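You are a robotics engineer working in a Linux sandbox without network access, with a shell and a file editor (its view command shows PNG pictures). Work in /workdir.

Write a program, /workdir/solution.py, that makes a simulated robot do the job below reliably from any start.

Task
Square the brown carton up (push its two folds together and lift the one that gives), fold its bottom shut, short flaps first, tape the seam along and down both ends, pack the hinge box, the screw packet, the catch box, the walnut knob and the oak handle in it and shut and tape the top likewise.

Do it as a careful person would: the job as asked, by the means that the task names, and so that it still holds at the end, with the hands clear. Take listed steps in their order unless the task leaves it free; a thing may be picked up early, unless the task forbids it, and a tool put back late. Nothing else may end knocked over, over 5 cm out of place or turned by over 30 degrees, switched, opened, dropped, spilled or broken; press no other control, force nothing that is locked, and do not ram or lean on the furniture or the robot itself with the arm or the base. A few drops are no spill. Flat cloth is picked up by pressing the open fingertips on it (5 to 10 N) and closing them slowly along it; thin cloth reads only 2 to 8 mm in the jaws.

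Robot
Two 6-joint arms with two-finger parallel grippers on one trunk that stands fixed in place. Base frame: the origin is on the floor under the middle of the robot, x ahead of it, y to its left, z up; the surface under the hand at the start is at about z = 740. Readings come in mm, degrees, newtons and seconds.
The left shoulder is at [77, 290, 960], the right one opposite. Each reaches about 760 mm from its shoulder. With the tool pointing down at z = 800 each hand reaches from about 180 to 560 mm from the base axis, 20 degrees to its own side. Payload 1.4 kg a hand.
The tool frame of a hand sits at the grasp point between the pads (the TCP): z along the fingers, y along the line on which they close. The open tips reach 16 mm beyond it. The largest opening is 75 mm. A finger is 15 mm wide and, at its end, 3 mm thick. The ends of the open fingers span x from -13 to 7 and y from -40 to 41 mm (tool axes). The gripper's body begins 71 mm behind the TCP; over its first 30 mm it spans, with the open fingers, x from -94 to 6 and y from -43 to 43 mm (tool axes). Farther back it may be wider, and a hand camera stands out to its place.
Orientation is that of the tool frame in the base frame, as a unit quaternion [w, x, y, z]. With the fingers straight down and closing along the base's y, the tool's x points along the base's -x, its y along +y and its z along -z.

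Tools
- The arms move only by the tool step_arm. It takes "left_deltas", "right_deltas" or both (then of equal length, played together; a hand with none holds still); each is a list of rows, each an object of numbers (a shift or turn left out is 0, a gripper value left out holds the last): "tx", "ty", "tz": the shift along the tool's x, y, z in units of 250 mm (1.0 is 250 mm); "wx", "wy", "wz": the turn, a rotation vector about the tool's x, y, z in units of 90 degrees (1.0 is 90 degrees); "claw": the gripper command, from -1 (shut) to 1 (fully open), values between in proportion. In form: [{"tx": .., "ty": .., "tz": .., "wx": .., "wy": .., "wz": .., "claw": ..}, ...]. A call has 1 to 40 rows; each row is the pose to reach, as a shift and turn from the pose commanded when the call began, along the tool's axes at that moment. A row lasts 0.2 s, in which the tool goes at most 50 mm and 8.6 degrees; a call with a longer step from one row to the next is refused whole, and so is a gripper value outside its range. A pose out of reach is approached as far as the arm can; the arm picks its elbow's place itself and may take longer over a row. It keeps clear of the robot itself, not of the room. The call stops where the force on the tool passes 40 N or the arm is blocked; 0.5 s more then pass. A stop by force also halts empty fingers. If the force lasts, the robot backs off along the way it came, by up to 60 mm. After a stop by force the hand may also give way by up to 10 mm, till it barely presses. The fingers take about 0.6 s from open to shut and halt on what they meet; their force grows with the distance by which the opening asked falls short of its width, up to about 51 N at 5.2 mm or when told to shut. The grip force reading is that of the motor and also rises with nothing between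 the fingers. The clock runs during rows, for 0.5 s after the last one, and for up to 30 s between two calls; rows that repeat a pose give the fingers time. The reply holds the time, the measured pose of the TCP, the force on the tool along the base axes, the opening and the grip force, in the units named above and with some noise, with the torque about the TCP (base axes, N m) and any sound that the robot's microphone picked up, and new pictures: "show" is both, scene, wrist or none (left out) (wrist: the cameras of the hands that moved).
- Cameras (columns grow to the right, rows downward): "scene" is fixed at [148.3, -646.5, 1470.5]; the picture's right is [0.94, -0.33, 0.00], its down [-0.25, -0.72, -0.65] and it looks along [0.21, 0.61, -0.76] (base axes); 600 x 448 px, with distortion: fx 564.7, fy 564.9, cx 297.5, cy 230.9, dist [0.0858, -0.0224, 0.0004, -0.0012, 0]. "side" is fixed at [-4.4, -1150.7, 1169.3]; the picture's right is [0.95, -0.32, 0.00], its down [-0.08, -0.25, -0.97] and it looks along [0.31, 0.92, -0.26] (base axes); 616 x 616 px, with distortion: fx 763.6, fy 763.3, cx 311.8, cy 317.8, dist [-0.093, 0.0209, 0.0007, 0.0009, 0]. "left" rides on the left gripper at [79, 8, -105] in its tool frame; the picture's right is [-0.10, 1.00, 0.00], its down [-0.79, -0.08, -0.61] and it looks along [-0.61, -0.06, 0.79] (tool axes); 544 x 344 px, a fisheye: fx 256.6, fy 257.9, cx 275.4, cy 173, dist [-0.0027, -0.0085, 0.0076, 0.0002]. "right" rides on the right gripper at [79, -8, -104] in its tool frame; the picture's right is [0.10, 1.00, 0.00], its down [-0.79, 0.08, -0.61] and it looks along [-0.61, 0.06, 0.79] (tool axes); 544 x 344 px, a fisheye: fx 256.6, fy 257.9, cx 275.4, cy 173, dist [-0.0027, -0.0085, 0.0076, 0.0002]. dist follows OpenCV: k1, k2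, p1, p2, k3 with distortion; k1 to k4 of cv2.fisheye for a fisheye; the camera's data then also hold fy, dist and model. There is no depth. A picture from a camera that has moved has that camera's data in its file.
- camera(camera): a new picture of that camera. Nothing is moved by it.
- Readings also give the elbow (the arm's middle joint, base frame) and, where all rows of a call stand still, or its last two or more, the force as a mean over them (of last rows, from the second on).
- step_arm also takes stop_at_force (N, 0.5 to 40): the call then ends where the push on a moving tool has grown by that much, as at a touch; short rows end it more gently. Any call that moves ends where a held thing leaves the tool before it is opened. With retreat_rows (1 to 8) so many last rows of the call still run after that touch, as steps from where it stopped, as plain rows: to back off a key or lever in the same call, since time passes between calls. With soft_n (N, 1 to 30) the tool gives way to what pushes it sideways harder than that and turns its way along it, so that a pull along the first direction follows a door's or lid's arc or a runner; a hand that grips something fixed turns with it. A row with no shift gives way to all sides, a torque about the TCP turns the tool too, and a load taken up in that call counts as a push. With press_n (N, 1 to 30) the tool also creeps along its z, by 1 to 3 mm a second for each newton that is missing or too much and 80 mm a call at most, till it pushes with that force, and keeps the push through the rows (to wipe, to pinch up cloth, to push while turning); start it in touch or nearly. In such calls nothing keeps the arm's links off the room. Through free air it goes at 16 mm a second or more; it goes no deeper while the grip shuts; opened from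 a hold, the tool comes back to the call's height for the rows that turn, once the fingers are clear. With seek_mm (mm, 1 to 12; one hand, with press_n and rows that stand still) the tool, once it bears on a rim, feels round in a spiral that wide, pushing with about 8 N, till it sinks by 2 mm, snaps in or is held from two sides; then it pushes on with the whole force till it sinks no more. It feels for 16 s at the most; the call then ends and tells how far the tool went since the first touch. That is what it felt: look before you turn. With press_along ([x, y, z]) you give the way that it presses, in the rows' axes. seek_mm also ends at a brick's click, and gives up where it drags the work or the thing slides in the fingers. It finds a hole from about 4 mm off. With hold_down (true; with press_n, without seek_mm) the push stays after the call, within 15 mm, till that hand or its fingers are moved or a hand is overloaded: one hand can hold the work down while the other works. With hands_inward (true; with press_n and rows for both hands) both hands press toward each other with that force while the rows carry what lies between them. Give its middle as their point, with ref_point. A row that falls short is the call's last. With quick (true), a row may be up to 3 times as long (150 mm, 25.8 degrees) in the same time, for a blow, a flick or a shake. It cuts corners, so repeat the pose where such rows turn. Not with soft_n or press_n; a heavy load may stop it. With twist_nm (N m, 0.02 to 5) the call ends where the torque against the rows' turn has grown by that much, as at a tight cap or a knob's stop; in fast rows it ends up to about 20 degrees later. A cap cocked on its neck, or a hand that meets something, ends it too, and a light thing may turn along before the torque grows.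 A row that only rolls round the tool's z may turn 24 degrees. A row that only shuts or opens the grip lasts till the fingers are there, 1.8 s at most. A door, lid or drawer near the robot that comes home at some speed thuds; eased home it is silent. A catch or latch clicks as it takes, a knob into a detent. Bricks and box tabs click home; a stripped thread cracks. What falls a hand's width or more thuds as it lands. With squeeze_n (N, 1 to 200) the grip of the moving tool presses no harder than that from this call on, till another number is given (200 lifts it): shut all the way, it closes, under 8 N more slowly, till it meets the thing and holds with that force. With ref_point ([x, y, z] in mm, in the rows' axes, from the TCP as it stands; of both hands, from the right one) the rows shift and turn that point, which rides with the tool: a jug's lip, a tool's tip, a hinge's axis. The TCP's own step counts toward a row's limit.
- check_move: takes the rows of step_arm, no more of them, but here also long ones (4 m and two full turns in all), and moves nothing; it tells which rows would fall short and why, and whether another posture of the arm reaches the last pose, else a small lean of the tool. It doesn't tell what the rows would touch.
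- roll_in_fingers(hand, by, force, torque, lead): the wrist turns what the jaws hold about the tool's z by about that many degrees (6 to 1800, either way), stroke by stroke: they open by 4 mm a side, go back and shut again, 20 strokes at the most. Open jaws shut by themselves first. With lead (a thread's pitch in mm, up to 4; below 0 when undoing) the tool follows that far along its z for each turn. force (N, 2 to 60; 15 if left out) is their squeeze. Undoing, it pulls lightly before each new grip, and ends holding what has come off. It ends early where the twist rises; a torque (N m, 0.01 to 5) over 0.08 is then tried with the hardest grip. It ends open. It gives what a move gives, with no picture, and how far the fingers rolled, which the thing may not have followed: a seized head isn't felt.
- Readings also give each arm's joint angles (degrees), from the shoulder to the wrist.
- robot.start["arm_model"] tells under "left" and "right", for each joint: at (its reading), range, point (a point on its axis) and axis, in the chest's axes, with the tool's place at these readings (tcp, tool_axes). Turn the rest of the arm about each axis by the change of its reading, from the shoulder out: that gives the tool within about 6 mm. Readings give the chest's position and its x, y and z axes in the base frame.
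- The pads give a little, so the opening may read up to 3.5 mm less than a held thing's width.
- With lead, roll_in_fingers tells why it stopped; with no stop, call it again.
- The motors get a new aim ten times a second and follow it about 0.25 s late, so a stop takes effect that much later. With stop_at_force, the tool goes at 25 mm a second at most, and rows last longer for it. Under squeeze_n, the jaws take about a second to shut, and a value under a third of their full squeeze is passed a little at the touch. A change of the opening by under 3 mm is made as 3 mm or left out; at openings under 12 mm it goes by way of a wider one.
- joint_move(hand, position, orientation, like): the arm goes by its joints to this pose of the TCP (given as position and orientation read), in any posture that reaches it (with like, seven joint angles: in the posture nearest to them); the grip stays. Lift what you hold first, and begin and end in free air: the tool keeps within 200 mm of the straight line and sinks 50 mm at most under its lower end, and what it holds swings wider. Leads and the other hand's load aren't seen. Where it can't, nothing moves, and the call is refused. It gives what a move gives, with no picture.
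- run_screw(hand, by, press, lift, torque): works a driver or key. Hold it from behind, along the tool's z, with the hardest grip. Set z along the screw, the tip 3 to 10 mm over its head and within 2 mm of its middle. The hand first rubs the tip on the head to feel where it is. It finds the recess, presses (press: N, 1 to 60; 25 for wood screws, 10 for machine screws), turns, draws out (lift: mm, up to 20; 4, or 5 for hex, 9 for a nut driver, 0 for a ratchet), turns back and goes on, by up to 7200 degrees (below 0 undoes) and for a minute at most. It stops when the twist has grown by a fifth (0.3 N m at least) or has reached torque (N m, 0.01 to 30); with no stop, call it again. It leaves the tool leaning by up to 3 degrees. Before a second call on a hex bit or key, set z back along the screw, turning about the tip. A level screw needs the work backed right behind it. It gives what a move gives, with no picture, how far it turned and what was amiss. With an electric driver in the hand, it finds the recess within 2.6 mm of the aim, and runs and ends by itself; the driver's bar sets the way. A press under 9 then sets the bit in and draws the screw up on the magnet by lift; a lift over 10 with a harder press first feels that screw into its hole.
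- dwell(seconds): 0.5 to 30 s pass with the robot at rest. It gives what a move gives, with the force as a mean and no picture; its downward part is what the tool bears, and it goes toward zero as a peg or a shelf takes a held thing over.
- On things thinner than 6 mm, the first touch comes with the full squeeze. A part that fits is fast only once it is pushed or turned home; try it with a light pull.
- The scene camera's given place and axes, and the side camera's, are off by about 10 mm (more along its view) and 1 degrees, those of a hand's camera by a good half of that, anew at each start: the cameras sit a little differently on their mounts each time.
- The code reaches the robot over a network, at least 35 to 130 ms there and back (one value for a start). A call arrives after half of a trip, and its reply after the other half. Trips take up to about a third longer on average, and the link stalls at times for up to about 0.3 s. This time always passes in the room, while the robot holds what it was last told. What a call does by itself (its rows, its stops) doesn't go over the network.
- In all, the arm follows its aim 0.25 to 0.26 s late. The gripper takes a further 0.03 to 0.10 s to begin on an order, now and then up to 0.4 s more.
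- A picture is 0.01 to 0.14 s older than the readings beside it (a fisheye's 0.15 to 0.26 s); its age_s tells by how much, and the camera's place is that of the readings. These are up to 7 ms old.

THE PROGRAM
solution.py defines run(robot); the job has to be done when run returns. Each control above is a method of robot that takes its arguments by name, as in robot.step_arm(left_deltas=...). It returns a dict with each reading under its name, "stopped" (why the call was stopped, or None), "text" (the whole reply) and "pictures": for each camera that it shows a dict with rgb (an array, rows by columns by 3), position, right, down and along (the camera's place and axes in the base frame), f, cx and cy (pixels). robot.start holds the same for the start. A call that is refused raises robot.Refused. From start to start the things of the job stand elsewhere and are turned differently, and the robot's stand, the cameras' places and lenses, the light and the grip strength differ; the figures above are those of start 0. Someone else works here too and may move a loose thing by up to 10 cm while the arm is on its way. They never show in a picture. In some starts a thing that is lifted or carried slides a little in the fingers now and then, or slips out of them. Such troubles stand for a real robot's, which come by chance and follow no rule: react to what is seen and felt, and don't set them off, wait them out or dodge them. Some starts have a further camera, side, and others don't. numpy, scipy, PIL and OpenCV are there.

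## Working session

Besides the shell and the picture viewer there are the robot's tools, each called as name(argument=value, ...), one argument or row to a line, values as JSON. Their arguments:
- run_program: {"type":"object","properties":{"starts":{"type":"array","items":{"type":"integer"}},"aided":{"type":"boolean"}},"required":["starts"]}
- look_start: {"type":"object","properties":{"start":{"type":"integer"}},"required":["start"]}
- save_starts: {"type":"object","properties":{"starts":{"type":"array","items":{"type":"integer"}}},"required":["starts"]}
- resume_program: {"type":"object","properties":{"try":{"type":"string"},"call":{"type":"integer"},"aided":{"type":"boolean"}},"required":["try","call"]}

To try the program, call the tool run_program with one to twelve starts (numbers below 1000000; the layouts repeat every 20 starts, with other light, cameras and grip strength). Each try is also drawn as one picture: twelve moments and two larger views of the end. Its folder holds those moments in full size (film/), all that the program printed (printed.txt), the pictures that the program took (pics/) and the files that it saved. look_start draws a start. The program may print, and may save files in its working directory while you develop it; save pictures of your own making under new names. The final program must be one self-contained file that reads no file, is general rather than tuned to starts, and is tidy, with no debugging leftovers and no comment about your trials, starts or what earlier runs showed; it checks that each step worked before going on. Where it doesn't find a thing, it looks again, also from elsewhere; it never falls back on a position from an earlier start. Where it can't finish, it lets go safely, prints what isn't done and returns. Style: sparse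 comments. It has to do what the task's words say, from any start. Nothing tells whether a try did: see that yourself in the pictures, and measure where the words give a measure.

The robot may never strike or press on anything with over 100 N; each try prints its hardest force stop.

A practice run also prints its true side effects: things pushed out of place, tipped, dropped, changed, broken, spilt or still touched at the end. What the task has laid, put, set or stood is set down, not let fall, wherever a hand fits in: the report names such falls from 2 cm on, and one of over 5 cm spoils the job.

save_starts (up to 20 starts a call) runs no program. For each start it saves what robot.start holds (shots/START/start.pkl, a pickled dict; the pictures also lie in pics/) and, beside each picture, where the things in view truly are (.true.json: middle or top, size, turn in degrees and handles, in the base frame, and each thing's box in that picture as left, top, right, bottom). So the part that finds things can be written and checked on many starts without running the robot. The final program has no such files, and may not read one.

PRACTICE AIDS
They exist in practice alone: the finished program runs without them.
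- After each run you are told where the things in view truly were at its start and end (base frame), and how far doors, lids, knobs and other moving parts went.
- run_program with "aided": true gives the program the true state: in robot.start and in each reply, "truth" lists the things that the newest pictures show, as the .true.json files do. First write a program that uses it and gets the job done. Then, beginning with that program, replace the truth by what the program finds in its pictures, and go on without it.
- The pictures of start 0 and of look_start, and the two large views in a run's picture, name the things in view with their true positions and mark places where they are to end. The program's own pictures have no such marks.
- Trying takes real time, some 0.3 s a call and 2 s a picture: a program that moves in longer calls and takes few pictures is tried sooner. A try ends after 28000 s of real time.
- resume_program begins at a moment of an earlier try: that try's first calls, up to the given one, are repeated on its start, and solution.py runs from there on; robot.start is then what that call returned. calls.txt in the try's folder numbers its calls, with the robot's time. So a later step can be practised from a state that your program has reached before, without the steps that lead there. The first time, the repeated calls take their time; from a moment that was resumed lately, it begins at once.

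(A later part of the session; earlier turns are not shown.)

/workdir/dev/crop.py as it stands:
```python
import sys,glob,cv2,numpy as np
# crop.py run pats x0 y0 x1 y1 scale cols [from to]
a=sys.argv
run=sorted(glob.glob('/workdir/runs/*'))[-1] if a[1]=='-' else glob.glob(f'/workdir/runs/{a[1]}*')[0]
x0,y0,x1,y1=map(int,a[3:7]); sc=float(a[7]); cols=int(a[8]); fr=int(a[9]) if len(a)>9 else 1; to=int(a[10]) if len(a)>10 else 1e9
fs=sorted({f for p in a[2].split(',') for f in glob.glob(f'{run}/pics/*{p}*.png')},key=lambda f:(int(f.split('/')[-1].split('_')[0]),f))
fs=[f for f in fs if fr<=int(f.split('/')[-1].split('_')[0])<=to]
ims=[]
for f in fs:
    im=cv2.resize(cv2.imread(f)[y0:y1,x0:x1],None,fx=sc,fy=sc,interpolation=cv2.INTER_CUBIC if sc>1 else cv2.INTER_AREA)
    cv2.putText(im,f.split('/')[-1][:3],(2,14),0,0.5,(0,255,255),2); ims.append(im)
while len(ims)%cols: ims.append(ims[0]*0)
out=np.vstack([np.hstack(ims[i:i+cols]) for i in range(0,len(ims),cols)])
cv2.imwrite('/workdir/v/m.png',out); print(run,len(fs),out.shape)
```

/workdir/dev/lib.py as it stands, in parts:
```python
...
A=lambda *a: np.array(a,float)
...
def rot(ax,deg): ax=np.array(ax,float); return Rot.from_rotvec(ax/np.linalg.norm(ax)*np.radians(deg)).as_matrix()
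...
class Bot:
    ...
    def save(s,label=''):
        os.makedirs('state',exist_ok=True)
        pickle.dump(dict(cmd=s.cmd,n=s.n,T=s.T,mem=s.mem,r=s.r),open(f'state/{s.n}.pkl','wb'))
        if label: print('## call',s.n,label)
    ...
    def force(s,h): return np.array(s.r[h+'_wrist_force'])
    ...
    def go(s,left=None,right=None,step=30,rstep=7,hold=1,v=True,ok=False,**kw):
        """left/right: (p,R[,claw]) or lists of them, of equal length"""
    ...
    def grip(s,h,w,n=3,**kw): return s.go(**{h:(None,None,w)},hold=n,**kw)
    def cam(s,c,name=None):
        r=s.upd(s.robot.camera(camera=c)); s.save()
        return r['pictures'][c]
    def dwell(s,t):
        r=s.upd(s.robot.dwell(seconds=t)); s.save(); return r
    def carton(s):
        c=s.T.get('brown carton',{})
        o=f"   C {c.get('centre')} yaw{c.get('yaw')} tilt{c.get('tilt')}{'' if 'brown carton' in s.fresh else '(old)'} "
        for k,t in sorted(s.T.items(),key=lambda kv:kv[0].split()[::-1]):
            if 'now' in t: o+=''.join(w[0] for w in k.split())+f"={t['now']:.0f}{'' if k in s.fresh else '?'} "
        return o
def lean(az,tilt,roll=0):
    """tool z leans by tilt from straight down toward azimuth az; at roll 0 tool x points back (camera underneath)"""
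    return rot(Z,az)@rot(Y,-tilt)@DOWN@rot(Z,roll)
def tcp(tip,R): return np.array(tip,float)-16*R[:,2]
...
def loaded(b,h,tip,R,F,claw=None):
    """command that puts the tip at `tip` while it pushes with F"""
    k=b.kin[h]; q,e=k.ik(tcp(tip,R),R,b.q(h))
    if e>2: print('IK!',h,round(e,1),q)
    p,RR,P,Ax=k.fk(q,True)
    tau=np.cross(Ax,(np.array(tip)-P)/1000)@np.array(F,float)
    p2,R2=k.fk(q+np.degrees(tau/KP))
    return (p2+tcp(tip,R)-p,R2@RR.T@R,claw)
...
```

resume_program(
  try="019_start1",
  call=65,
  aided=true,
)

```text
start 1: the program ran to its end; ended at 114 s after 19 calls; force stops 0; side effects: fit carton back bottom is still touched; picture: runs/034_start1/film.png
truly, at the start (base frame, mm): brown carton middle [423.0, -116.0, 742.0], turned -93.0 degrees; hinge box middle [612.0, 183.0, 761.0], turned -51.0 degrees; brown carton inside top [381.0, -114.0, 808.0], turned -93.0 degrees; screw packet middle [549.0, 113.0, 763.0], turned -40.0 degrees; catch box middle [477.0, 187.0, 759.0], turned -47.0 degrees; walnut knob middle [535.0, 262.0, 765.0], turned -135.0 degrees; oak handle middle [441.0, 288.0, 760.0], turned -129.0 degrees; brown carton front bottom flap middle [342.0, -112.0, 742.0], turned to 0.0 degrees (shut 90.0, open 0.0); brown carton left bottom flap middle [347.0, -82.0, 748.0], turned to 0.0 degrees (shut 90.0, open 0.0); brown carton back bottom flap middle [335.0, -241.0, 750.0], turned to 0.0 degrees (shut 90.0, open 0.0); brown carton left wall middle [424.0, -86.0, 748.0], turned to 2.0 degrees (shut 90.0, open 0.0); brown carton back wall middle [417.0, -245.0, 750.0], turned to 178.0 degrees (shut 90.0, open 0.0); brown carton right bottom flap middle [338.0, -272.0, 744.0], turned to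 -0.0 degrees (shut 90.0, open 0.0); brown carton right wall middle [415.0, -276.0, 744.0], turned to 2.0 degrees (shut 90.0, open 0.0); brown carton left top flap middle [502.0, -89.0, 748.0], turned to 0.0 degrees (shut 90.0, open 0.0); brown carton front top flap middle [504.0, -120.0, 742.0], turned to 0.0 degrees (shut 90.0, open 0.0)
truly, at the end (base frame, mm): brown carton middle [411.0, -143.0, 896.0], turned -1.0 degrees; hinge box middle [612.0, 183.0, 761.0], turned -51.0 degrees; brown carton inside top [413.0, -65.0, 910.0], turned -1.0 degrees; catch box middle [477.0, 187.0, 759.0], turned -47.0 degrees; oak handle middle [441.0, 288.0, 760.0], turned -129.0 degrees; brown carton back bottom flap middle [418.0, 16.0, 919.0], turned to -9.3 degrees (shut 90.0, open 0.0); brown carton left bottom flap middle [319.0, -49.0, 943.0], turned to 1.5 degrees (shut 90.0, open 0.0); brown carton back wall middle [417.0, -19.0, 846.0], turned to 91.3 degrees (shut 90.0, open 0.0); brown carton right bottom flap middle [511.0, -54.0, 943.0], turned to -0.0 degrees (shut 90.0, open 0.0); brown carton front bottom flap middle [412.0, -112.0, 971.0], turned to 1.2 degrees (shut 90.0, open 0.0); brown carton left wall middle [317.0, -78.0, 871.0], turned to 88.7 degrees (shut 90.0, open 0.0); brown carton right wall middle [511.0, -83.0, 871.0], turned to 88.7 degrees (shut 90.0, open 0.0); brown carton back top flap middle [416.0, -50.0, 771.0], turned to 1.4 degrees (shut 90.0, open 0.0); brown carton left top flap middle [317.0, -107.0, 799.0], turned to 1.1 degrees (shut 90.0, open 0.0); brown carton right top flap middle [510.0, -112.0, 799.0], turned to 0.0 degrees (shut 90.0, open 0.0); brown carton front top flap middle [410.0, -172.0, 820.0], turned to 0.9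 degrees (shut 90.0, open 0.0)
truly, parts that move: brown carton front bottom flap turns from 90 (shut) to 0 (open) degrees: 0 at the start, 0 to 1.2 on the way, 1.2 at the end; brown carton left bottom flap turns from 90 (shut) to 0 (open) degrees: 0 at the start, 0 to 13.5 on the way, 1.5 at the end; brown carton back bottom flap turns from 90 (shut) to 0 (open) degrees: 0 at the start, -9.3 to 2.9 on the way, -9.3 at the end; brown carton left wall turns from 90 (shut) to 0 (open) degrees: 2 at the start, 2 to 111.4 on the way, 88.7 at the end; brown carton back wall turns from 90 (shut) to 0 (open) degrees: 178 at the start, 68.6 to 178 on the way, 91.3 at the end; brown carton right bottom flap turns from 90 (shut) to 0 (open) degrees: -0 at the start, -0 to -0 on the way, -0 at the end; brown carton right wall turns from 90 (shut) to 0 (open) degrees: 2 at the start, 2 to 111.4 on the way, 88.7 at the end; brown carton left top flap turns from 90 (shut) to 0 (open) degrees: 0 at the start, 0 to 1.1 on the way, 1.1 at the end
radial [ 1.4 -0.4  6.2] [2.2 0.2 1.2]    C [373.0, -132.0, 854.0] yaw-2.0 tilt90 bbf=2 fbf=1 lbf=0 rbf=-0 btf=-0 ftf=1 ltf=1 rtf=0 bw=105 lw=75 rw=75 
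splayed [ 1.9 -0.3  1.1] [ 1.7  0.  -0.5]    C [371.0, -141.0, 899.0] yaw-3.0 tilt113 bbf=-9 fbf=1 lbf=0 rbf=-0 btf=-0 ftf=1 ltf=1 rtf=0 bw=105 lw=75 rw=75 
## call 70 splayed
left [296.0, -59.0, 915.0]
right [489.0, -71.0, 912.0]
back [412.0, -5.0, 892.0]
front [373.0, -122.0, 943.0]
out [ 0.9 -1.4 -0.1] [-0.2 -0.4  0.5]    C [371.0, -141.0, 899.0] yaw-3.0 tilt113 bbf=-9 fbf=1 lbf=0 rbf=-0 btf=-0 ftf=1 ltf=1 rtf=0 bw=105 lw=75 rw=75 
30 [ 0.8 -1.2 -0.5] [-1.8 -0.4 -0.1]    C [402.0, -146.0, 900.0] yaw-3.0 tilt113 bbf=-9 fbf=1 lbf=2 rbf=-0 btf=0 ftf=1 ltf=1 rtf=0 bw=91 lw=89 rw=89 
90 [ 1.8 -0.1 -0.1] [-0.3 -1.1  1.6]    C [449.0, -141.0, 894.0] yaw-2.0 tilt112 bbf=-9 fbf=1 lbf=4 rbf=-0 btf=1 ftf=1 ltf=1 rtf=0 bw=72 lw=108 rw=108 
130 [ 2.2 -0.5 -0.4] [-2.1  0.2  2.3]    C [459.0, -135.0, 893.0] yaw-2.0 tilt112 bbf=-8 fbf=1 lbf=12 rbf=-0 btf=2 ftf=1 ltf=1 rtf=0 bw=69 lw=111 rw=111 
pinched [ 1.7 -0.5  0. ] [0.6 1.3 0.3]    C [435.0, -141.0, 895.0] yaw-2.0 tilt112 bbf=-9 fbf=1 lbf=2 rbf=-0 btf=2 ftf=1 ltf=1 rtf=0 bw=80 lw=100 rw=100 
off [ 0.8 -0.6  0.1] [ 0.4  0.3 -1.2]    C [411.0, -143.0, 896.0] yaw-1.0 tilt112 bbf=-9 fbf=1 lbf=2 rbf=-0 btf=1 ftf=1 ltf=1 rtf=0 bw=91 lw=89 rw=89 
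## call 84 near folded
```

```bash
cd /workdir; cat > solution.py <<'E'
import sys; sys.path.insert(0,'/workdir/dev')
from lib import *
@guard
def run(robot):
    b=Bot(robot,('033_start1',95))
    def st(s): b.cam('side'); print(s,b.force('left'),b.force('right'),b.carton())
    yaw=-94; u=rot(Z,yaw)@X; v=np.cross(Z,u); C=A(329,-51,902)
    g,R=b.cmd['left']
    b.grip('left',50,v=0); b.go(left=(g+A(-10,90,90),R),v=0)
    RR=lean(yaw+180,35); g=C+45*u+50*Z
    b.go(right=[(g+60*Z+30*u,RR,50),(g,RR,50)],v=0); b.grip('right',0,squeeze_n=30,v=0)
    b.go(right=(g-5*Z,RR),v=0); st('held')
    def pl(H,n,s,z,R,W=75):
        yi=R[:,1]*np.sign(R[:,1]@n)
        return (tcp(H+s*n+z*Z-yi*W/2,R),R,W)
    H=C-92*u-4*Z+30*v; n=u; R=lean(yaw+90,7)
    b.go(left=[pl(H,n,-50,110,R),pl(H,n,-30,50,R)],v=0)
    b.go(left=[pl(H,n,*w,R) for w in ((0,48),(20,42),(35,30),(42,8))],step=10,v=0); st(90)
    b.go(left=[pl(H,n,40,-15,R),pl(H,n,38,-38,R)],step=10,v=0); st(130)
    b.go(left=[pl(H,n,W-6,-38,R,W) for W in (45,32,19)],hold=4,v=0); st('pinched')
    b.go(left=pl(H,n,42,-36,R),hold=3,v=0)
    b.go(left=[pl(H,n,40,20,R),pl(H,n,20,90,R),pl(H,n,-100,90,R)],step=12,v=0); st('off'); b.save('shorts')
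    C2=A(430,-50,902)
    c0=C+65*v
    def at(f,dz):
        Rz=rot(Z,-86*f); return (c0+(C2-c0)*f+Rz@(g-c0)+dz*Z,Rz@RR)
    b.go(right=[at(f,2) for f in (0,.25,.5,.75,1)]+[at(1,-3)],step=15,rstep=5,v=0); st('radial')
    b.grip('right',50,v=0); p,R=b.cmd['right']
    b.go(right=[(p+A(-10,0,50),R),(A(330,-230,1000),lean(45,35))],v=0); st('free'); b.cam('scene'); b.save('radial')
    for k in ('left','right','back','front'): print(k,b.T[k+' bottom flap']['pivot'])
E
python dev/dry.py 1 2>&1 | grep -E "INF|ABORT|IK"; echo ok
```

```text
INFEASIBLE left 3.2 [(13, array([28, 23, 66, 85, 93, 24]))] [31 23 79 71 93 26] [368.1 106.2 963.9]
ABORT
ok
```

```bash
cd /workdir; sed -i 's/pl(H,n,-50,110,R)/pl(H,n,-50,80,R)/; s/pl(H,n,20,90,R),pl(H,n,-100,90,R)/pl(H,n,20,75,R),pl(H,n,-100,85,lean(-60,30))/' solution.py; python dev/dry.py 1 2>&1 | grep -E "INF|ABORT|IK"; echo ok
```

```text
ok
```

resume_program(
  try="033_start1",
  call=95,
  aided=true,
)

```text
start 1: the program ran to its end; ended at 161 s after 22 calls; force stops 0; side effects: none; picture: runs/035_start1/film.png
truly, at the start (base frame, mm): brown carton middle [423.0, -116.0, 742.0], turned -93.0 degrees; hinge box middle [612.0, 183.0, 761.0], turned -51.0 degrees; brown carton inside top [381.0, -114.0, 808.0], turned -93.0 degrees; screw packet middle [549.0, 113.0, 763.0], turned -40.0 degrees; catch box middle [477.0, 187.0, 759.0], turned -47.0 degrees; walnut knob middle [535.0, 262.0, 765.0], turned -135.0 degrees; oak handle middle [441.0, 288.0, 760.0], turned -129.0 degrees; brown carton front bottom flap middle [342.0, -112.0, 742.0], turned to 0.0 degrees (shut 90.0, open 0.0); brown carton left bottom flap middle [347.0, -82.0, 748.0], turned to 0.0 degrees (shut 90.0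, open 0.0); brown carton back bottom flap middle [335.0, -241.0, 750.0], turned to 0.0 degrees (shut 90.0, open 0.0); brown carton left wall middle [424.0, -86.0, 748.0], turned to 2.0 degrees (shut 90.0, open 0.0); brown carton back wall middle [417.0, -245.0, 750.0], turned to 178.0 degrees (shut 90.0, open 0.0); brown carton right bottom flap middle [338.0, -272.0, 744.0], turned to -0.0 degrees (shut 90.0, open 0.0); brown carton right wall middle [415.0, -276.0, 744.0], turned to 2.0 degrees (shut 90.0, open 0.0); brown carton left top flap middle [502.0, -89.0, 748.0], turned to 0.0 degrees (shut 90.0, open 0.0); brown carton front top flap middle [504.0, -120.0, 742.0], turned to 0.0 degrees (shut 90.0, open 0.0)
truly, at the end (base frame, mm): brown carton middle [415.0, 20.0, 854.0], turned -177.0 degrees; hinge box middle [612.0, 183.0, 761.0], turned -51.0 degrees; screw packet middle [549.0, 113.0, 763.0], turned -40.0 degrees; oak handle middle [441.0, 288.0, 760.0], turned -129.0 degrees; brown carton front bottom flap middle [415.0, 20.0, 935.0], turned to 0.7 degrees (shut 90.0, open 0.0); brown carton back bottom flap middle [414.0, -115.0, 935.0], turned to -3.2 degrees (shut 90.0, open 0.0); brown carton right bottom flap middle [351.0, -51.0, 900.0], turned to 86.5 degrees (shut 90.0, open 0.0); brown carton back wall middle [414.0, -114.0, 854.0], turned to 92.9 degrees (shut 90.0, open 0.0); brown carton right wall middle [318.0, -51.0, 854.0], turned to 87.1 degrees (shut 90.0, open 0.0); brown carton left bottom flap middle [478.0, -42.0, 903.0], turned to 81.6 degrees (shut 90.0, open 0.0); brown carton front top flap middle [415.0, 20.0, 773.0], turned to 0.4 degrees (shut 90.0, open 0.0); brown carton left wall middle [511.0, -42.0, 854.0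], turned to 87.1 degrees (shut 90.0, open 0.0); brown carton back top flap middle [414.0, -113.0, 773.0], turned to 0.2 degrees (shut 90.0, open 0.0); fittings board middle [515.0, 214.0, 744.0], turned -135.0 degrees; brown carton right top flap middle [318.0, -51.0, 777.0], turned to 0.0 degrees (shut 90.0, open 0.0); brown carton left top flap middle [511.0, -42.0, 777.0], turned to 1.1 degrees (shut 90.0, open 0.0)
truly, parts that move: brown carton front bottom flap turns from 90 (shut) to 0 (open) degrees: 0 at the start, -4.9 to 1.2 on the way, 0.7 at the end; brown carton left bottom flap turns from 90 (shut) to 0 (open) degrees: 0 at the start, 0 to 158.1 on the way, 81.6 at the end; brown carton back bottom flap turns from 90 (shut) to 0 (open) degrees: 0 at the start, -3.2 to 0 on the way, -3.2 at the end; brown carton left wall turns from 90 (shut) to 0 (open) degrees: 2 at the start, 2 to 95.3 on the way, 87.1 at the end; brown carton back wall turns from 90 (shut) to 0 (open) degrees: 178 at the start, 84.7 to 178 on the way, 92.9 at the end; brown carton right bottom flap turns from 90 (shut) to 0 (open) degrees: -0 at the start, -0 to 153.9 on the way, 86.5 at the end; brown carton right wall turns from 90 (shut) to 0 (open) degrees: 2 at the start, 2 to 95.3 on the way, 87.1 at the end; brown carton left top flap turns from 90 (shut) to 0 (open) degrees: 0 at the start, 0 to 1.1 on the way, 1.1 at the end
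held [ 1.7 -0.2  0.7] [ 1.9 -3.8 10.3]    C [332.0, -50.0, 854.0] yaw-92.0 tilt90 bbf=-3 fbf=-5 lbf=0 rbf=87 btf=0 ftf=-0 ltf=1 rtf=0 bw=93 lw=87 rw=87 
90 [1.  2.4 3.3] [ 0.5 -2.5  8.9]    C [332.0, -50.0, 854.0] yaw-92.0 tilt90 bbf=-3 fbf=-5 lbf=81 rbf=87 btf=0 ftf=-0 ltf=1 rtf=0 bw=93 lw=87 rw=87 
130 [ 1.8 -2.4  2.2] [ 1.2 -1.9 10. ]    C [332.0, -50.0, 854.0] yaw-92.0 tilt90 bbf=-3 fbf=-5 lbf=130 rbf=87 btf=0 ftf=-0 ltf=1 rtf=0 bw=93 lw=87 rw=87 
pinched [ 3.4 -1.5  1.5] [ 0.3 -0.7  8.3]    C [332.0, -50.0, 854.0] yaw-92.0 tilt90 bbf=-3 fbf=-5 lbf=158 rbf=87 btf=0 ftf=-0 ltf=1 rtf=0 bw=93 lw=87 rw=87 
off [ 1.5 -1.   1.5] [ 0.4 -2.4  8.2]    C [332.0, -50.0, 854.0] yaw-92.0 tilt90 bbf=-3 fbf=-5 lbf=82 rbf=87 btf=0 ftf=-0 ltf=1 rtf=0 bw=93 lw=87 rw=87 
## call 111 shorts
radial [ 1.5 -1.2  1. ] [-0.6 -0.3  6.2]    C [414.0, 22.0, 854.0] yaw-177.0 tilt89 bbf=-3 fbf=1 lbf=82 rbf=86 btf=0 ftf=0 ltf=1? rtf=0 bw=93 lw=87 rw=87 
free [ 1.9 -0.2  0.7] [-1.3 -0.4 -1. ]    C [415.0, 20.0, 854.0] yaw-177.0 tilt90 bbf=-3 fbf=1 lbf=82 rbf=86 btf=0 ftf=0 ltf=1? rtf=0? bw=93 lw=87 rw=87 
## call 117 radial
left [511.0, -42.0, 898.0]
right [318.0, -51.0, 898.0]
back [414.0, -114.0, 902.0]
front [415.0, 20.0, 902.0]
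```

```bash
cd /workdir; cat > solution.py <<'E'
import sys; sys.path.insert(0,'/workdir/dev')
from lib import *
@guard
def run(robot):
    b=Bot(robot,('035_start1',117))
    def st(s): b.cam('side'); print(s,b.force('left'),b.force('right'),b.carton())
    C=A(414.5,-47,902); a=rot(Z,2)@X; l=np.cross(Z,a)
    RL=lean(2,30); g=C+66*l-45*a+42*Z
    b.go(left=[(g+60*Z-30*a,RL,50),(g,RL,50)],v=0); b.grip('left',0,squeeze_n=30,v=0)
    b.go(left=loaded(b,'left',g+16*RL[:,2],RL,-7*Z),v=0); st('held')
    def pad(an,r,k,F=0,x=40,out=0):
        t=np.radians(an); R=lean(92,k)
        tip=C-63*l+x*a+r*(np.sin(t)*l+np.cos(t)*Z)+(5+out)*(np.sin(t)*Z-np.cos(t)*l)
        return loaded(b,'right',tip,R,F*(np.cos(t)*l-np.sin(t)*Z),75)
    b.go(right=[pad(0,70,40,out=40),pad(0,48,40,out=15)],v=0)
    for seq in ([(0,48,40,0),(15,48,40,1)],[(30,48,40,2),(45,46,40,3)],[(60,44,40,3),(75,42,40,4),(90,40,40,4)],[(90,40,40,12)]):
        b.go(right=[pad(*w) for w in seq],step=8,v=0); st(seq[-1])
    b.save('right shut')
    b.go(left=(g,RL),v=0); b.grip('left',56,v=0)
    def stra(an,r,F=0,x=-55):
        t=np.radians(an)
        tip=C+63*l+x*a+r*(-np.sin(t)*l+np.cos(t)*Z)+4.5*(np.sin(t)*Z+np.cos(t)*l)-28*l
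        return loaded(b,'left',tip,RL,F*(-np.cos(t)*l-np.sin(t)*Z),56)
    for seq in ([(0,42,0),(15,42,1)],[(30,42,2),(45,42,3)],[(60,40,3),(75,38,4),(90,36,4)],[(90,36,16)]):
        b.go(left=[stra(*w) for w in seq],step=8,v=0); st(seq[-1])
    b.save('both shut')
    b.go(right=[pad(90,40,40,0),pad(90,10,40,out=50),(A(330,-330,980),lean(30,30),60)],v=0); st('right off'); b.cam('scene'); b.cam('left'); b.save('left holds')
E
python dev/dry.py 1 2>&1 | grep -E "INF|ABORT|IK"; echo ok
```

```text
ok
```

resume_program(
  try="035_start1",
  call=117,
  aided=true,
)

```text
start 1: the program ran to its end; ended at 190 s after 24 calls; force stops 0; side effects: fit carton right bottom is still touched; fit carton front bottom is still touched; picture: runs/036_start1/film.png
truly, at the start (base frame, mm): brown carton middle [423.0, -116.0, 742.0], turned -93.0 degrees; hinge box middle [612.0, 183.0, 761.0], turned -51.0 degrees; brown carton inside top [381.0, -114.0, 808.0], turned -93.0 degrees; screw packet middle [549.0, 113.0, 763.0], turned -40.0 degrees; catch box middle [477.0, 187.0, 759.0], turned -47.0 degrees; walnut knob middle [535.0, 262.0, 765.0], turned -135.0 degrees; oak handle middle [441.0, 288.0, 760.0], turned -129.0 degrees; brown carton front bottom flap middle [342.0, -112.0, 742.0], turned to 0.0 degrees (shut 90.0, open 0.0); brown carton left bottom flap middle [347.0, -82.0, 748.0], turned to 0.0 degrees (shut 90.0, open 0.0); brown carton back bottom flap middle [335.0, -241.0, 750.0], turned to 0.0 degrees (shut 90.0, open 0.0); brown carton left wall middle [424.0, -86.0, 748.0], turned to 2.0 degrees (shut 90.0, open 0.0); brown carton back wall middle [417.0, -245.0, 750.0], turned to 178.0 degrees (shut 90.0, open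 0.0); brown carton right bottom flap middle [338.0, -272.0, 744.0], turned to -0.0 degrees (shut 90.0, open 0.0); brown carton right wall middle [415.0, -276.0, 744.0], turned to 2.0 degrees (shut 90.0, open 0.0); brown carton left top flap middle [502.0, -89.0, 748.0], turned to 0.0 degrees (shut 90.0, open 0.0); brown carton front top flap middle [504.0, -120.0, 742.0], turned to 0.0 degrees (shut 90.0, open 0.0)
truly, at the end (base frame, mm): brown carton middle [380.0, 35.0, 854.0], turned -154.0 degrees; hinge box middle [612.0, 183.0, 761.0], turned -51.0 degrees; brown carton right bottom flap middle [350.0, -55.0, 897.0], turned to 91.8 degrees (shut 90.0, open 0.0); brown carton back bottom flap middle [433.0, -86.0, 935.0], turned to 3.3 degrees (shut 90.0, open 0.0); brown carton front bottom flap middle [395.0, 5.0, 902.0], turned to 89.7 degrees (shut 90.0, open 0.0); brown carton right wall middle [320.0, -68.0, 854.0], turned to 87.5 degrees (shut 90.0, open 0.0); brown carton back wall middle [434.0, -87.0, 854.0], turned to 92.5 degrees (shut 90.0, open 0.0); brown carton left bottom flap middle [464.0, 3.0, 898.0], turned to 89.6 degrees (shut 90.0, open 0.0); brown carton right top flap middle [320.0, -68.0, 776.0], turned to 0.0 degrees (shut 90.0, open 0.0); brown carton front top flap middle [382.0, 32.0, 773.0], turned to 5.6 degrees (shut 90.0, open 0.0); brown carton left wall middle [494.0, 16.0, 854.0], turned to 87.5 degrees (shut 90.0, open 0.0); brown carton back top flap middle [434.0, -87.0, 773.0], turned to 0.1 degrees (shut 90.0, open 0.0); brown carton left top flap middle [494.0, 16.0, 776.0], turned to 1.1 degrees (shut 90.0, open 0.0); carton leaflet middle [742.0, -228.0, 873.0], turned -83.0 degrees; fittings board middle [515.0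, 214.0, 744.0], turned -135.0 degrees
truly, parts that move: brown carton front bottom flap turns from 90 (shut) to 0 (open) degrees: 0 at the start, -4.9 to 89.7 on the way, 89.7 at the end; brown carton left bottom flap turns from 90 (shut) to 0 (open) degrees: 0 at the start, 0 to 158.1 on the way, 89.6 at the end; brown carton back bottom flap turns from 90 (shut) to 0 (open) degrees: 0 at the start, -3.2 to 16.5 on the way, 3.3 at the end; brown carton left wall turns from 90 (shut) to 0 (open) degrees: 2 at the start, 2 to 90.6 on the way, 87.5 at the end; brown carton back wall turns from 90 (shut) to 0 (open) degrees: 178 at the start, 89.4 to 178 on the way, 92.5 at the end; brown carton right bottom flap turns from 90 (shut) to 0 (open) degrees: -0 at the start, -0 to 91.8 on the way, 91.8 at the end; brown carton right wall turns from 90 (shut) to 0 (open) degrees: 2 at the start, 2 to 90.6 on the way, 87.5 at the end; brown carton left top flap turns from 90 (shut) to 0 (open) degrees: 0 at the start, 0 to 1.1 on the way, 1.1 at the end
held [-1.4  2.   3.3] [-0.7  0.  -1.4]    C [415.0, 19.0, 854.0] yaw180.0 tilt90 bbf=-3 fbf=3 lbf=82 rbf=86 btf=0 ftf=0 ltf=1 rtf=0 bw=93 lw=87 rw=87 
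(15, 48, 40, 1) [-1.   2.7  5.1] [-0.7 -3.3  0.3]    C [415.0, 29.0, 854.0] yaw-179.0 tilt86 bbf=2 fbf=8 lbf=82 rbf=86 btf=0 ftf=1 ltf=1 rtf=0 bw=92 lw=88 rw=88 
(45, 46, 40, 3) [0.5 3.9 2.8] [ 1.1 -6.4  2.3]    C [413.0, 40.0, 853.0] yaw-178.0 tilt85 bbf=8 fbf=12 lbf=82 rbf=86 btf=0 ftf=5 ltf=1 rtf=0 bw=92 lw=88 rw=88 
(90, 40, 40, 4) [-0.3  5.2  2.5] [-2.3 -8.3  7. ]    C [412.0, 50.0, 853.0] yaw-177.0 tilt90 bbf=9 fbf=9 lbf=82 rbf=86 btf=0 ftf=12 ltf=1 rtf=0 bw=92 lw=88 rw=88 
(90, 40, 40, 12) [-0.5  4.8  3.6] [ 2.5 -8.  15.8]    C [412.0, 50.0, 853.0] yaw-177.0 tilt90 bbf=8 fbf=9 lbf=82 rbf=86 btf=-0 ftf=12 ltf=1 rtf=0 bw=92 lw=88 rw=88 
## call 130 right shut
(15, 42, 1) [-3.3  9.   0.2] [-0.4 -6.2  5.4]    C [392.0, 54.0, 862.0] yaw-169.0 tilt93 bbf=16 fbf=13 lbf=82 rbf=86 btf=0 ftf=2 ltf=1 rtf=0 bw=92 lw=88 rw=88 
(45, 42, 3) [-3.6 10.9  3. ] [ 2.  -6.1  4.6]    C [386.0, 48.0, 857.0] yaw-167.0 tilt91 bbf=16 fbf=28 lbf=82 rbf=86 btf=7 ftf=2 ltf=1 rtf=0 bw=90 lw=90 rw=90 
(90, 36, 4) [-4.8  4.6 13.5] [ 2.6 -3.8  1.2]    C [384.0, 46.0, 854.0] yaw-166.0 tilt90 bbf=16 fbf=70 lbf=88 rbf=88 btf=7 ftf=1 ltf=1 rtf=0 bw=89 lw=91 rw=91 
(90, 36, 16) [-7.6  5.2 22.4] [ 3.  -3.8 -0.7]    C [384.0, 45.0, 854.0] yaw-166.0 tilt90 bbf=16 fbf=70 lbf=88 rbf=88 btf=7 ftf=1 ltf=1 rtf=0 bw=89 lw=91 rw=91 
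## call 140 both shut
141 go r p[ 438.6 -138.5  967. ] e[108.6 191.5 -13. ] er[ 6.7 -4.7 54.5] F[ 2.1 -0.6 -0.7] o62.6 g0.0 q[ 14  20  86  59  55 -66] right hand out of reach, approached as far as the arm can: row 5 (row 5: the arm would meet the other arm; short by 24.0 mm and 6.0 degrees)
ABORT
```

```bash
cd /workdir; sed -n '96,112p' runs/035_start1/calls.txt | tr '\n' ';'; cat > solution.py <<'E'
import sys; sys.path.insert(0,'/workdir/dev')
from lib import *
@guard
def run(robot):
    b=Bot(robot,('035_start1',106))
    def st(s): b.cam('side'); print(s,b.r['clock'],b.r['left_opening'],b.r['left_finger_force'],b.T['left bottom flap']['now'])
    yaw=-94; u=rot(Z,yaw)@X; v=np.cross(Z,u); C=A(329,-51,902)
    def pl(H,n,s,z,R,W=75):
        yi=R[:,1]*np.sign(R[:,1]@n)
        return (tcp(H+s*n+z*Z-yi*W/2,R),R,W)
    H=C-92*u-4*Z+30*v; n=u; R=lean(yaw+90,7)
    st('now')
    for W,t in ((19,5),(13,0),(13,5),(6,0),(6,5)):
        b.go(left=pl(H,n,38,-38,R,75),v=0)
        b.go(left=pl(H,n,W-6,-38,R,W),hold=4,v=0,squeeze_n=10)
        if t: b.dwell(t)
        st((W,t))
        b.go(left=[pl(H,n,42,-36,R)]*3+[pl(H,n,40,25,R)],step=12,v=0); st('   rest')
    b.dwell(20); st('later')
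E
python dev/dry.py 1 2>&1 | grep -E "INF|ABORT|IK"; echo ok
```

```text
96 121.6 s step_arm;97 123.4 s step_arm;98 127.6 s step_arm;99 130.7 s step_arm;100 131.7 s step_arm;101 131.8 s camera;102 135.9 s step_arm;103 139.1 s step_arm;104 139.2 s camera;105 141.3 s step_arm;106 141.4 s camera;107 143.4 s step_arm;108 143.5 s camera;109 145.0 s step_arm;110 149.8 s step_arm;111 150.0 s camera;112 155.2 s step_arm;ok
```

resume_program(
  try="035_start1",
  call=106,
  aided=true,
)

```text
start 1: the program ran to its end; ended at 170 s after 14 calls; force stops 0; side effects: fit carton left is still touched; fit carton left bottom is still touched; fit carton front bottom is still touched; picture: runs/037_start1/film.png
truly, at the start (base frame, mm): brown carton middle [423.0, -116.0, 742.0], turned -93.0 degrees; hinge box middle [612.0, 183.0, 761.0], turned -51.0 degrees; brown carton inside top [381.0, -114.0, 808.0], turned -93.0 degrees; screw packet middle [549.0, 113.0, 763.0], turned -40.0 degrees; catch box middle [477.0, 187.0, 759.0], turned -47.0 degrees; walnut knob middle [535.0, 262.0, 765.0], turned -135.0 degrees; oak handle middle [441.0, 288.0, 760.0], turned -129.0 degrees; brown carton front bottom flap middle [342.0, -112.0, 742.0], turned to 0.0 degrees (shut 90.0, open 0.0); brown carton left bottom flap middle [347.0, -82.0, 748.0], turned to 0.0 degrees (shut 90.0, open 0.0); brown carton back bottom flap middle [335.0, -241.0, 750.0], turned to 0.0 degrees (shut 90.0, open 0.0); brown carton left wall middle [424.0, -86.0, 748.0], turned to 2.0 degrees (shut 90.0, open 0.0); brown carton back wall middle [417.0, -245.0, 750.0], turned to 178.0 degrees (shut 90.0, open 0.0); brown carton right bottom flap middle [338.0,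 -272.0, 744.0], turned to -0.0 degrees (shut 90.0, open 0.0); brown carton right wall middle [415.0, -276.0, 744.0], turned to 2.0 degrees (shut 90.0, open 0.0); brown carton left top flap middle [502.0, -89.0, 748.0], turned to 0.0 degrees (shut 90.0, open 0.0); brown carton front top flap middle [504.0, -120.0, 742.0], turned to 0.0 degrees (shut 90.0, open 0.0)
truly, at the end (base frame, mm): brown carton middle [332.0, -50.0, 854.0], turned -92.0 degrees; hinge box middle [612.0, 183.0, 761.0], turned -51.0 degrees; brown carton inside top [399.0, -52.0, 897.0], turned -92.0 degrees; screw packet middle [549.0, 113.0, 763.0], turned -40.0 degrees; walnut knob middle [535.0, 262.0, 765.0], turned -135.0 degrees; brown carton left bottom flap middle [402.0, 35.0, 866.0], turned to 169.7 degrees (shut 90.0, open 0.0); brown carton front bottom flap middle [329.0, -50.0, 935.0], turned to -4.8 degrees (shut 90.0, open 0.0); brown carton left wall middle [403.0, 41.0, 854.0], turned to 87.0 degrees (shut 90.0, open 0.0); brown carton right bottom flap middle [398.0, -119.0, 901.0], turned to 86.5 degrees (shut 90.0, open 0.0); brown carton left top flap middle [403.0, 40.0, 777.0], turned to 1.1 degrees (shut 90.0, open 0.0); brown carton right wall middle [395.0, -152.0, 854.0], turned to 87.0 degrees (shut 90.0, open 0.0); brown carton front top flap middle [333.0, -50.0, 773.0], turned to -0.6 degrees (shut 90.0, open 0.0); brown carton back bottom flap middle [467.0, -62.0, 936.0], turned to -3.2 degrees (shut 90.0, open 0.0); brown carton back wall middle [466.0, -62.0, 855.0], turned to 93.0 degrees (shut 90.0, open 0.0); brown carton back top flap middle [466.0, -62.0, 774.0], turned to 0.2 degrees (shut 90.0, open 0.0); brown carton right top flap middle [395.0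, -152.0, 777.0], turned to 0.0 degrees (shut 90.0, open 0.0)
truly, parts that move: brown carton front bottom flap turns from 90 (shut) to 0 (open) degrees: 0 at the start, -5 to 0 on the way, -4.8 at the end; brown carton left bottom flap turns from 90 (shut) to 0 (open) degrees: 0 at the start, 0 to 169.7 on the way, 169.7 at the end; brown carton back bottom flap turns from 90 (shut) to 0 (open) degrees: 0 at the start, -3.2 to 0 on the way, -3.2 at the end; brown carton left wall turns from 90 (shut) to 0 (open) degrees: 2 at the start, 2 to 88.2 on the way, 87 at the end; brown carton back wall turns from 90 (shut) to 0 (open) degrees: 178 at the start, 91.8 to 178 on the way, 93 at the end; brown carton right bottom flap turns from 90 (shut) to 0 (open) degrees: -0 at the start, -0 to 86.6 on the way, 86.5 at the end; brown carton right wall turns from 90 (shut) to 0 (open) degrees: 2 at the start, 2 to 88.2 on the way, 87 at the end; brown carton left top flap turns from 90 (shut) to 0 (open) degrees: 0 at the start, 0 to 1.1 on the way, 1.1 at the end
now 141.4 74.8 0.3 129.8
(19, 5) 149.8 19.4 3.2 158.6
   rest 152.6 74.5 0.0 93.6
(13, 0) 160.2 13.3 3.7 167.0
   rest 162.9 75.1 0.0 97.3
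120 go l p[361.4  39.4 875.9] e[-2.   1.1  0. ] er[0.8 0.7 0.8] F[0.4 1.  0.7] o11.6 g2.6 q[39 34 83 58 94 36] stopped in row 2 (left hand): the held thing left the tool; the commanded pose is now the measured one
ABORT
```

```bash
cd /workdir; cat > solution.py <<'E'
import sys; sys.path.insert(0,'/workdir/dev')
from lib import *
@guard
def run(robot):
    b=Bot(robot,('033_start1',84))
    def st(s): b.cam('side'); print(s,b.force('left'),b.force('right'),b.carton())
    yaw=-94; u=rot(Z,yaw)@X; v=np.cross(Z,u); C=A(329,-51,902)
    def pl(H,n,s,z,R,W=75):
        yi=R[:,1]*np.sign(R[:,1]@n)
        return (tcp(H+s*n+z*Z-yi*W/2,R),R,W)
    H=C+93*u-4*Z+30*v; n=-u; R=lean(yaw+90,7)
    b.go(right=[pl(H,n,W-6,-38,R,W) for W in (45,32,17)],hold=2,v=0); b.dwell(6)
    b.go(right=pl(H,n,42,-36,R),hold=3,v=0)
    b.go(right=[pl(H,n,40,20,R),pl(H,n,20,90,R)],step=12,v=0)
    g,R=b.cmd['left']
    b.grip('left',50,v=0); b.go(left=(g+A(-10,90,90),R),v=0)
    RR=lean(yaw+180,35); g=C+45*u+50*Z
    b.go(right=[(g+60*Z+30*u,RR,50),(g,RR,50)],v=0); b.grip('right',0,squeeze_n=30,v=0)
    b.go(right=(g-5*Z,RR),v=0); st('held')
    H=C-92*u-4*Z+30*v; n=u; R=lean(yaw+90,7)
    b.go(left=[pl(H,n,-50,80,R),pl(H,n,-30,50,R)],v=0)
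    b.go(left=[pl(H,n,*w,R) for w in ((0,48),(20,42),(35,30),(42,8),(40,-15),(38,-38))],step=10,v=0)
    b.go(left=[pl(H,n,W-6,-38,R,W) for W in (45,32,17)],hold=2,v=0); b.dwell(6)
    b.go(left=pl(H,n,42,-36,R),hold=3,v=0)
    b.go(left=[pl(H,n,40,20,R),pl(H,n,20,75,R),pl(H,n,-100,85,lean(-60,30))],step=12,v=0); st('off'); b.save('shorts')
    C2=A(430,-50,902)
    c0=C+65*v
    def at(f,dz):
        Rz=rot(Z,-86*f); return (c0+(C2-c0)*f+Rz@(g-c0)+dz*Z,Rz@RR)
    b.go(right=[at(f,2) for f in (0,.25,.5,.75,1)]+[at(1,-3)],step=15,rstep=5,v=0)
    b.grip('right',50,v=0); p,R=b.cmd['right']
    b.go(right=[(p+A(-10,0,50),R),(A(330,-230,1000),lean(45,35))],v=0); st('free'); b.save('radial')
    f,k=A(*b.T['front bottom flap']['pivot']),A(*b.T['back bottom flap']['pivot'])
    C=(f+k)/2 if k[1]<-90 else C2; a=rot(Z,2)@X; l=np.cross(Z,a); print(C); b.mem['C']=C
    RL=lean(2,30); g=C+66*l-45*a+42*Z
    b.go(left=[(g+60*Z-30*a,RL,50),(g,RL,50)],v=0); b.grip('left',0,squeeze_n=30,v=0)
    b.go(left=loaded(b,'left',g+16*RL[:,2],RL,-8*Z),v=0); st('held')
    def pad(an,r,k,F=0,x=40,out=0):
        t=np.radians(an); R=lean(92,k)
        tip=C-63*l+x*a+r*(np.sin(t)*l+np.cos(t)*Z)+(5+out)*(np.sin(t)*Z-np.cos(t)*l)
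        return loaded(b,'right',tip,R,F*(np.cos(t)*l-np.sin(t)*Z),75)
    b.go(right=[pad(0,70,40,out=40),pad(0,48,40,out=15)],v=0)
    for seq in ([(0,48,40,0),(15,48,40,1)],[(30,48,40,2),(45,46,40,3)],[(60,44,40,3),(75,42,40,4),(90,40,40,4)],[(90,40,40,10)]):
        b.go(right=[pad(*w) for w in seq],step=8,v=0); st(seq[-1])
    b.save('right shut')
    b.go(left=(g,RL),v=0); b.grip('left',56,v=0)
    def stra(an,r,F=0,x=-55):
        t=np.radians(an)
        tip=C+63*l+x*a+r*(-np.sin(t)*l+np.cos(t)*Z)+4.5*(np.sin(t)*Z+np.cos(t)*l)-28*l
        return loaded(b,'left',tip,RL,F*(-np.cos(t)*l-np.sin(t)*Z),56)
    for seq in ([(0,42,0),(15,42,1)],[(30,42,2),(45,42,3)],[(60,40,3),(75,38,4),(90,36,4)],[(90,36,14)]):
        b.go(left=[stra(*w) for w in seq],step=8,v=0); st(seq[-1])
    b.save('both shut')
    b.go(right=[pad(90,40,40,0),pad(90,-20,40,out=50),(A(400,-330,980),lean(70,30),60)],v=0); st('right off'); b.cam('scene'); b.cam('left'); b.save('left holds')
E
python dev/dry.py 1 2>&1 | grep -E "INF|ABORT|IK"; echo ok
```

```text
ok
```

resume_program(
  try="033_start1",
  call=84,
  aided=true,
)

```text
start 1: the program ran to its end; ended at 199 s after 48 calls; force stops 0; side effects: fit carton right bottom is still touched; fit carton front bottom is still touched; picture: runs/038_start1/film.png
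truly, at the start (base frame, mm): brown carton middle [423.0, -116.0, 742.0], turned -93.0 degrees; hinge box middle [612.0, 183.0, 761.0], turned -51.0 degrees; brown carton inside top [381.0, -114.0, 808.0], turned -93.0 degrees; screw packet middle [549.0, 113.0, 763.0], turned -40.0 degrees; catch box middle [477.0, 187.0, 759.0], turned -47.0 degrees; walnut knob middle [535.0, 262.0, 765.0], turned -135.0 degrees; oak handle middle [441.0, 288.0, 760.0], turned -129.0 degrees; brown carton front bottom flap middle [342.0, -112.0, 742.0], turned to 0.0 degrees (shut 90.0, open 0.0); brown carton left bottom flap middle [347.0, -82.0, 748.0], turned to 0.0 degrees (shut 90.0, open 0.0); brown carton back bottom flap middle [335.0, -241.0, 750.0], turned to 0.0 degrees (shut 90.0, open 0.0); brown carton left wall middle [424.0, -86.0, 748.0], turned to 2.0 degrees (shut 90.0, open 0.0); brown carton back wall middle [417.0, -245.0, 750.0], turned to 178.0 degrees (shut 90.0, open 0.0); brown carton right bottom flap middle [338.0, -272.0, 744.0], turned to -0.0 degrees (shut 90.0, open 0.0); brown carton right wall middle [415.0, -276.0, 744.0], turned to 2.0 degrees (shut 90.0, open 0.0); brown carton left top flap middle [502.0, -89.0, 748.0], turned to 0.0 degrees (shut 90.0, open 0.0); brown carton front top flap middle [504.0, -120.0, 742.0], turned to 0.0 degrees (shut 90.0, open 0.0)
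truly, at the end (base frame, mm): brown carton middle [386.0, -6.0, 855.0], turned -156.0 degrees; hinge box middle [612.0, 183.0, 761.0], turned -51.0 degrees; brown carton inside top [413.0, -67.0, 897.0], turned -156.0 degrees; screw packet middle [549.0, 113.0, 763.0], turned -40.0 degrees; catch box middle [477.0, 187.0, 759.0], turned -47.0 degrees; walnut knob middle [535.0, 262.0, 765.0], turned -135.0 degrees; oak handle middle [441.0, 288.0, 760.0], turned -129.0 degrees; brown carton right bottom flap middle [352.0, -96.0, 890.0], turned to 105.3 degrees (shut 90.0, open 0.0); brown carton front bottom flap middle [389.0, -15.0, 935.0], turned to 17.2 degrees (shut 90.0, open 0.0); brown carton right wall middle [322.0, -108.0, 854.0], turned to 87.0 degrees (shut 90.0, open 0.0); brown carton back bottom flap middle [433.0, -127.0, 936.0], turned to 6.2 degrees (shut 90.0, open 0.0); brown carton left bottom flap middle [468.0, -40.0, 896.0], turned to 96.5 degrees (shut 90.0, open 0.0); brown carton back wall middle [435.0, -130.0, 855.0], turned to 93.0 degrees (shut 90.0, open 0.0); brown carton right top flap middle [323.0, -108.0, 777.0], turned to 0.0 degrees (shut 90.0, open 0.0); brown carton front top flap middle [386.0, -6.0, 773.0], turned to 0.5 degrees (shut 90.0, open 0.0); brown carton left wall middle [498.0, -28.0, 855.0], turned to 87.0 degrees (shut 90.0, open 0.0)
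truly, parts that move: brown carton front bottom flap turns from 90 (shut) to 0 (open) degrees: 0 at the start, -4.3 to 37.5 on the way, 17.2 at the end; brown carton left bottom flap turns from 90 (shut) to 0 (open) degrees: 0 at the start, 0 to 162.6 on the way, 96.5 at the end; brown carton back bottom flap turns from 90 (shut) to 0 (open) degrees: 0 at the start, -3.2 to 19.6 on the way, 6.2 at the end; brown carton left wall turns from 90 (shut) to 0 (open) degrees: 2 at the start, 2 to 95.3 on the way, 87 at the end; brown carton back wall turns from 90 (shut) to 0 (open) degrees: 178 at the start, 84.7 to 178 on the way, 93 at the end; brown carton right bottom flap turns from 90 (shut) to 0 (open) degrees: -0 at the start, -0 to 161.6 on the way, 105.3 at the end; brown carton right wall turns from 90 (shut) to 0 (open) degrees: 2 at the start, 2 to 95.3 on the way, 87 at the end; brown carton left top flap turns from 90 (shut) to 0 (open) degrees: 0 at the start, 0 to 1.1 on the way, 1.1 at the end
held [-0.4  0.4 -1. ] [ 1.2 -1.8  8.5]    C [331.0, -51.0, 854.0] yaw-92.0 tilt89 bbf=-3 fbf=-4 lbf=0 rbf=96 btf=0 ftf=-0 ltf=1 rtf=0 bw=92 lw=88 rw=88 
off [1.2 0.  1. ] [ 0.9 -1.7  7.9]    C [331.0, -51.0, 854.0] yaw-93.0 tilt89 bbf=-3 fbf=-4 lbf=97 rbf=96 btf=0 ftf=-0 ltf=1 rtf=0 bw=93 lw=87 rw=87 
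## call 101 shorts
free [0.7 0.2 0.8] [-0.4 -0.3  0.2]    C [411.0, 14.0, 854.0] yaw-177.0 tilt90 bbf=-3 fbf=1 lbf=97 rbf=96 btf=0 ftf=1 ltf=1? rtf=0 bw=93 lw=87 rw=87 
## call 105 radial
[411.5 -52.5 902. ]
held [-2.3  1.8  4.8] [ 0.3 -0.6  0.1]    C [411.0, 13.0, 854.0] yaw180.0 tilt90 bbf=-3 fbf=2 lbf=97 rbf=96 btf=0 ftf=1 ltf=1 rtf=0 bw=93 lw=87 rw=87 
(15, 48, 40, 1) [-2.9  2.8  5.4] [-1.2 -3.7  0. ]    C [411.0, 23.0, 854.0] yaw-179.0 tilt86 bbf=2 fbf=8 lbf=97 rbf=96 btf=0 ftf=1 ltf=1 rtf=0 bw=93 lw=87 rw=87 
(45, 46, 40, 3) [0.7 4.6 3.2] [ 1.4 -6.   2. ]    C [410.0, 34.0, 853.0] yaw-178.0 tilt83 bbf=3 fbf=14 lbf=97 rbf=96 btf=0 ftf=5 ltf=1 rtf=0 bw=93 lw=87 rw=87 
(90, 40, 40, 4) [0.2 4.6 4.4] [ 1.5 -6.6  7.1]    C [408.0, 45.0, 852.0] yaw-177.0 tilt89 bbf=8 fbf=10 lbf=97 rbf=96 btf=0 ftf=15 ltf=1 rtf=0 bw=93 lw=87 rw=87 
(90, 40, 40, 10) [-0.5  4.1  5.1] [ 0.7 -6.5 11.8]    C [408.0, 45.0, 852.0] yaw-177.0 tilt89 bbf=8 fbf=10 lbf=97 rbf=96 btf=0 ftf=15 ltf=1 rtf=0 bw=93 lw=87 rw=87 
## call 118 right shut
(15, 42, 1) [-1.9  7.6 -0.5] [ 0.6 -5.8  5.1]    C [384.0, 51.0, 868.0] yaw-167.0 tilt96 bbf=18 fbf=10 lbf=97 rbf=96 btf=-1 ftf=2 ltf=1 rtf=0 bw=92 lw=88 rw=88 
(45, 42, 3) [-3.8 10.8  4.4] [ 0.7 -7.2  3.8]    C [383.0, 41.0, 864.0] yaw-165.0 tilt95 bbf=20 fbf=17 lbf=97 rbf=96 btf=7 ftf=2 ltf=1 rtf=0 bw=93 lw=87 rw=87 
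(90, 36, 4) [-8.8  8.2 17.9] [ 3.5 -6.3 -1.9]    C [379.0, 35.0, 854.0] yaw-162.0 tilt91 bbf=18 fbf=35 lbf=97 rbf=96 btf=13 ftf=1 ltf=1 rtf=0 bw=93 lw=87 rw=87 
(90, 36, 14) [-7.   4.2 24.7] [ 2.5 -3.7 -4.8]    C [380.0, 35.0, 854.0] yaw-162.0 tilt91 bbf=19 fbf=38 lbf=97 rbf=96 btf=13 ftf=1 ltf=1 rtf=0 bw=93 lw=87 rw=87 
## call 128 both shut
right off [0.2 1.5 2.6] [ 0.4 -0.4  0.3]    C [386.0, -6.0, 855.0] yaw-156.0 tilt90 bbf=6 fbf=17 lbf=96 rbf=105 btf=1 ftf=0 ltf=1 rtf=0 bw=93 lw=87 rw=87 
## call 132 left holds
```

```bash
cd /workdir; ls runs/038*/pics | grep png | tr '\n' ' '; python dev/crop.py 038 _side 200 200 480 480 1.3 4 140; tail -12 runs/027_start1/printed.txt | cut -c1-250; tail -14 runs/026_start1/printed.txt | cut -c1-250
```

```text
107_right.png 121_side.png 130_side.png 135_side.png 140_side.png 143_side.png 145_side.png 148_side.png 150_side.png 154_side.png 156_side.png 159_side.png 161_side.png 163_side.png 164_scene.png 165_left.png /workdir/runs/038_start1 10 (1092, 1456, 3)
96 go r p[ 403.  -132.3  960.5] e[ 3.  -1.5 -3.1] er[-1.2 -1.9  0.2] F[ 3.  -2.5  0. ] o0.0 g35.0 q[  8  11 110  34  52  35] 
10    C [308.0, -24.0, 854.0] yaw-132.0 tilt87 bbf=-1 fbf=2 lbf=0 rbf=66 btf=0 ftf=0 ltf=1 rtf=0 bw=93 lw=87 rw=87 
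98 go r p[ 396.3 -125.3  957.6] e[ 6.2 -2.8 -3.6] er[-1.5 -2.7 -0.3] F[ 3.2 -1.3  0.3] o0.0 g35.0 q[  9   9 113  31  54  37] 
25    C [303.0, -20.0, 854.0] yaw-132.0 tilt85 bbf=1 fbf=5 lbf=0 rbf=66 btf=0 ftf=2 ltf=1 rtf=0 bw=93 lw=87 rw=87 
100 go r p[ 391.6 -118.1  952.4] e[10.6 -3.2 -3.1] er[-1.6 -3.8 -0.8] F[ 4.1 -3.7  1.4] o0.0 g35.0 q[ 10   7 116  27  55  39] 
40    C [299.0, -17.0, 853.0] yaw-132.0 tilt84 bbf=2 fbf=8 lbf=0 rbf=66 btf=0 ftf=5 ltf=1 rtf=0 bw=92 lw=88 rw=88 
102 go r p[ 387.8 -112.1  941. ] e[16.5 -5.4 -2.5] er[-2.4 -5.1 -1.4] F[ 5.  -4.1  1.8] o0.0 g34.8 q[ 12   6 120  22  57  41] 
60    C [295.0, -13.0, 852.0] yaw-132.0 tilt83 bbf=3 fbf=11 lbf=0 rbf=66 btf=0 ftf=7 ltf=1 rtf=0 bw=92 lw=88 rw=88 
104 go r p[ 387.5 -107.4  920.1] e[23.7 -6.9  0.8] er[-2.3 -6.9 -2. ] F[ 5.3 -6.   3.9] o0.0 g35.3 q[ 13   7 125  13  58  42] 
90    C [289.0, -8.0, 851.0] yaw-132.0 tilt85 bbf=-1 fbf=10 lbf=0 rbf=66 btf=0 ftf=13 ltf=1 rtf=0 bw=91 lw=89 rw=89 
107 go r p[ 434.4 -162.3  977. ] e[-2.4 -0.6 -2.6] er[-0.5 -0.6  0.2] F[-2.   0.  -0.7] o0.0 g35.3 q[ 2 18 97 45 49 29] 
   C [307.0, -24.0, 854.0] yaw-132.0 tilt90 bbf=-4 fbf=-1 lbf=0 rbf=66 btf=0 ftf=-0 ltf=1 rtf=0 bw=95 lw=85 rw=85 
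INFEASIBLE right 3.0 [(3, array([-22,   9, 100,  85,  52, -22]))] [-22   9 100  85  52 -22] [ 300. -300. 1000.]
ABORT
```

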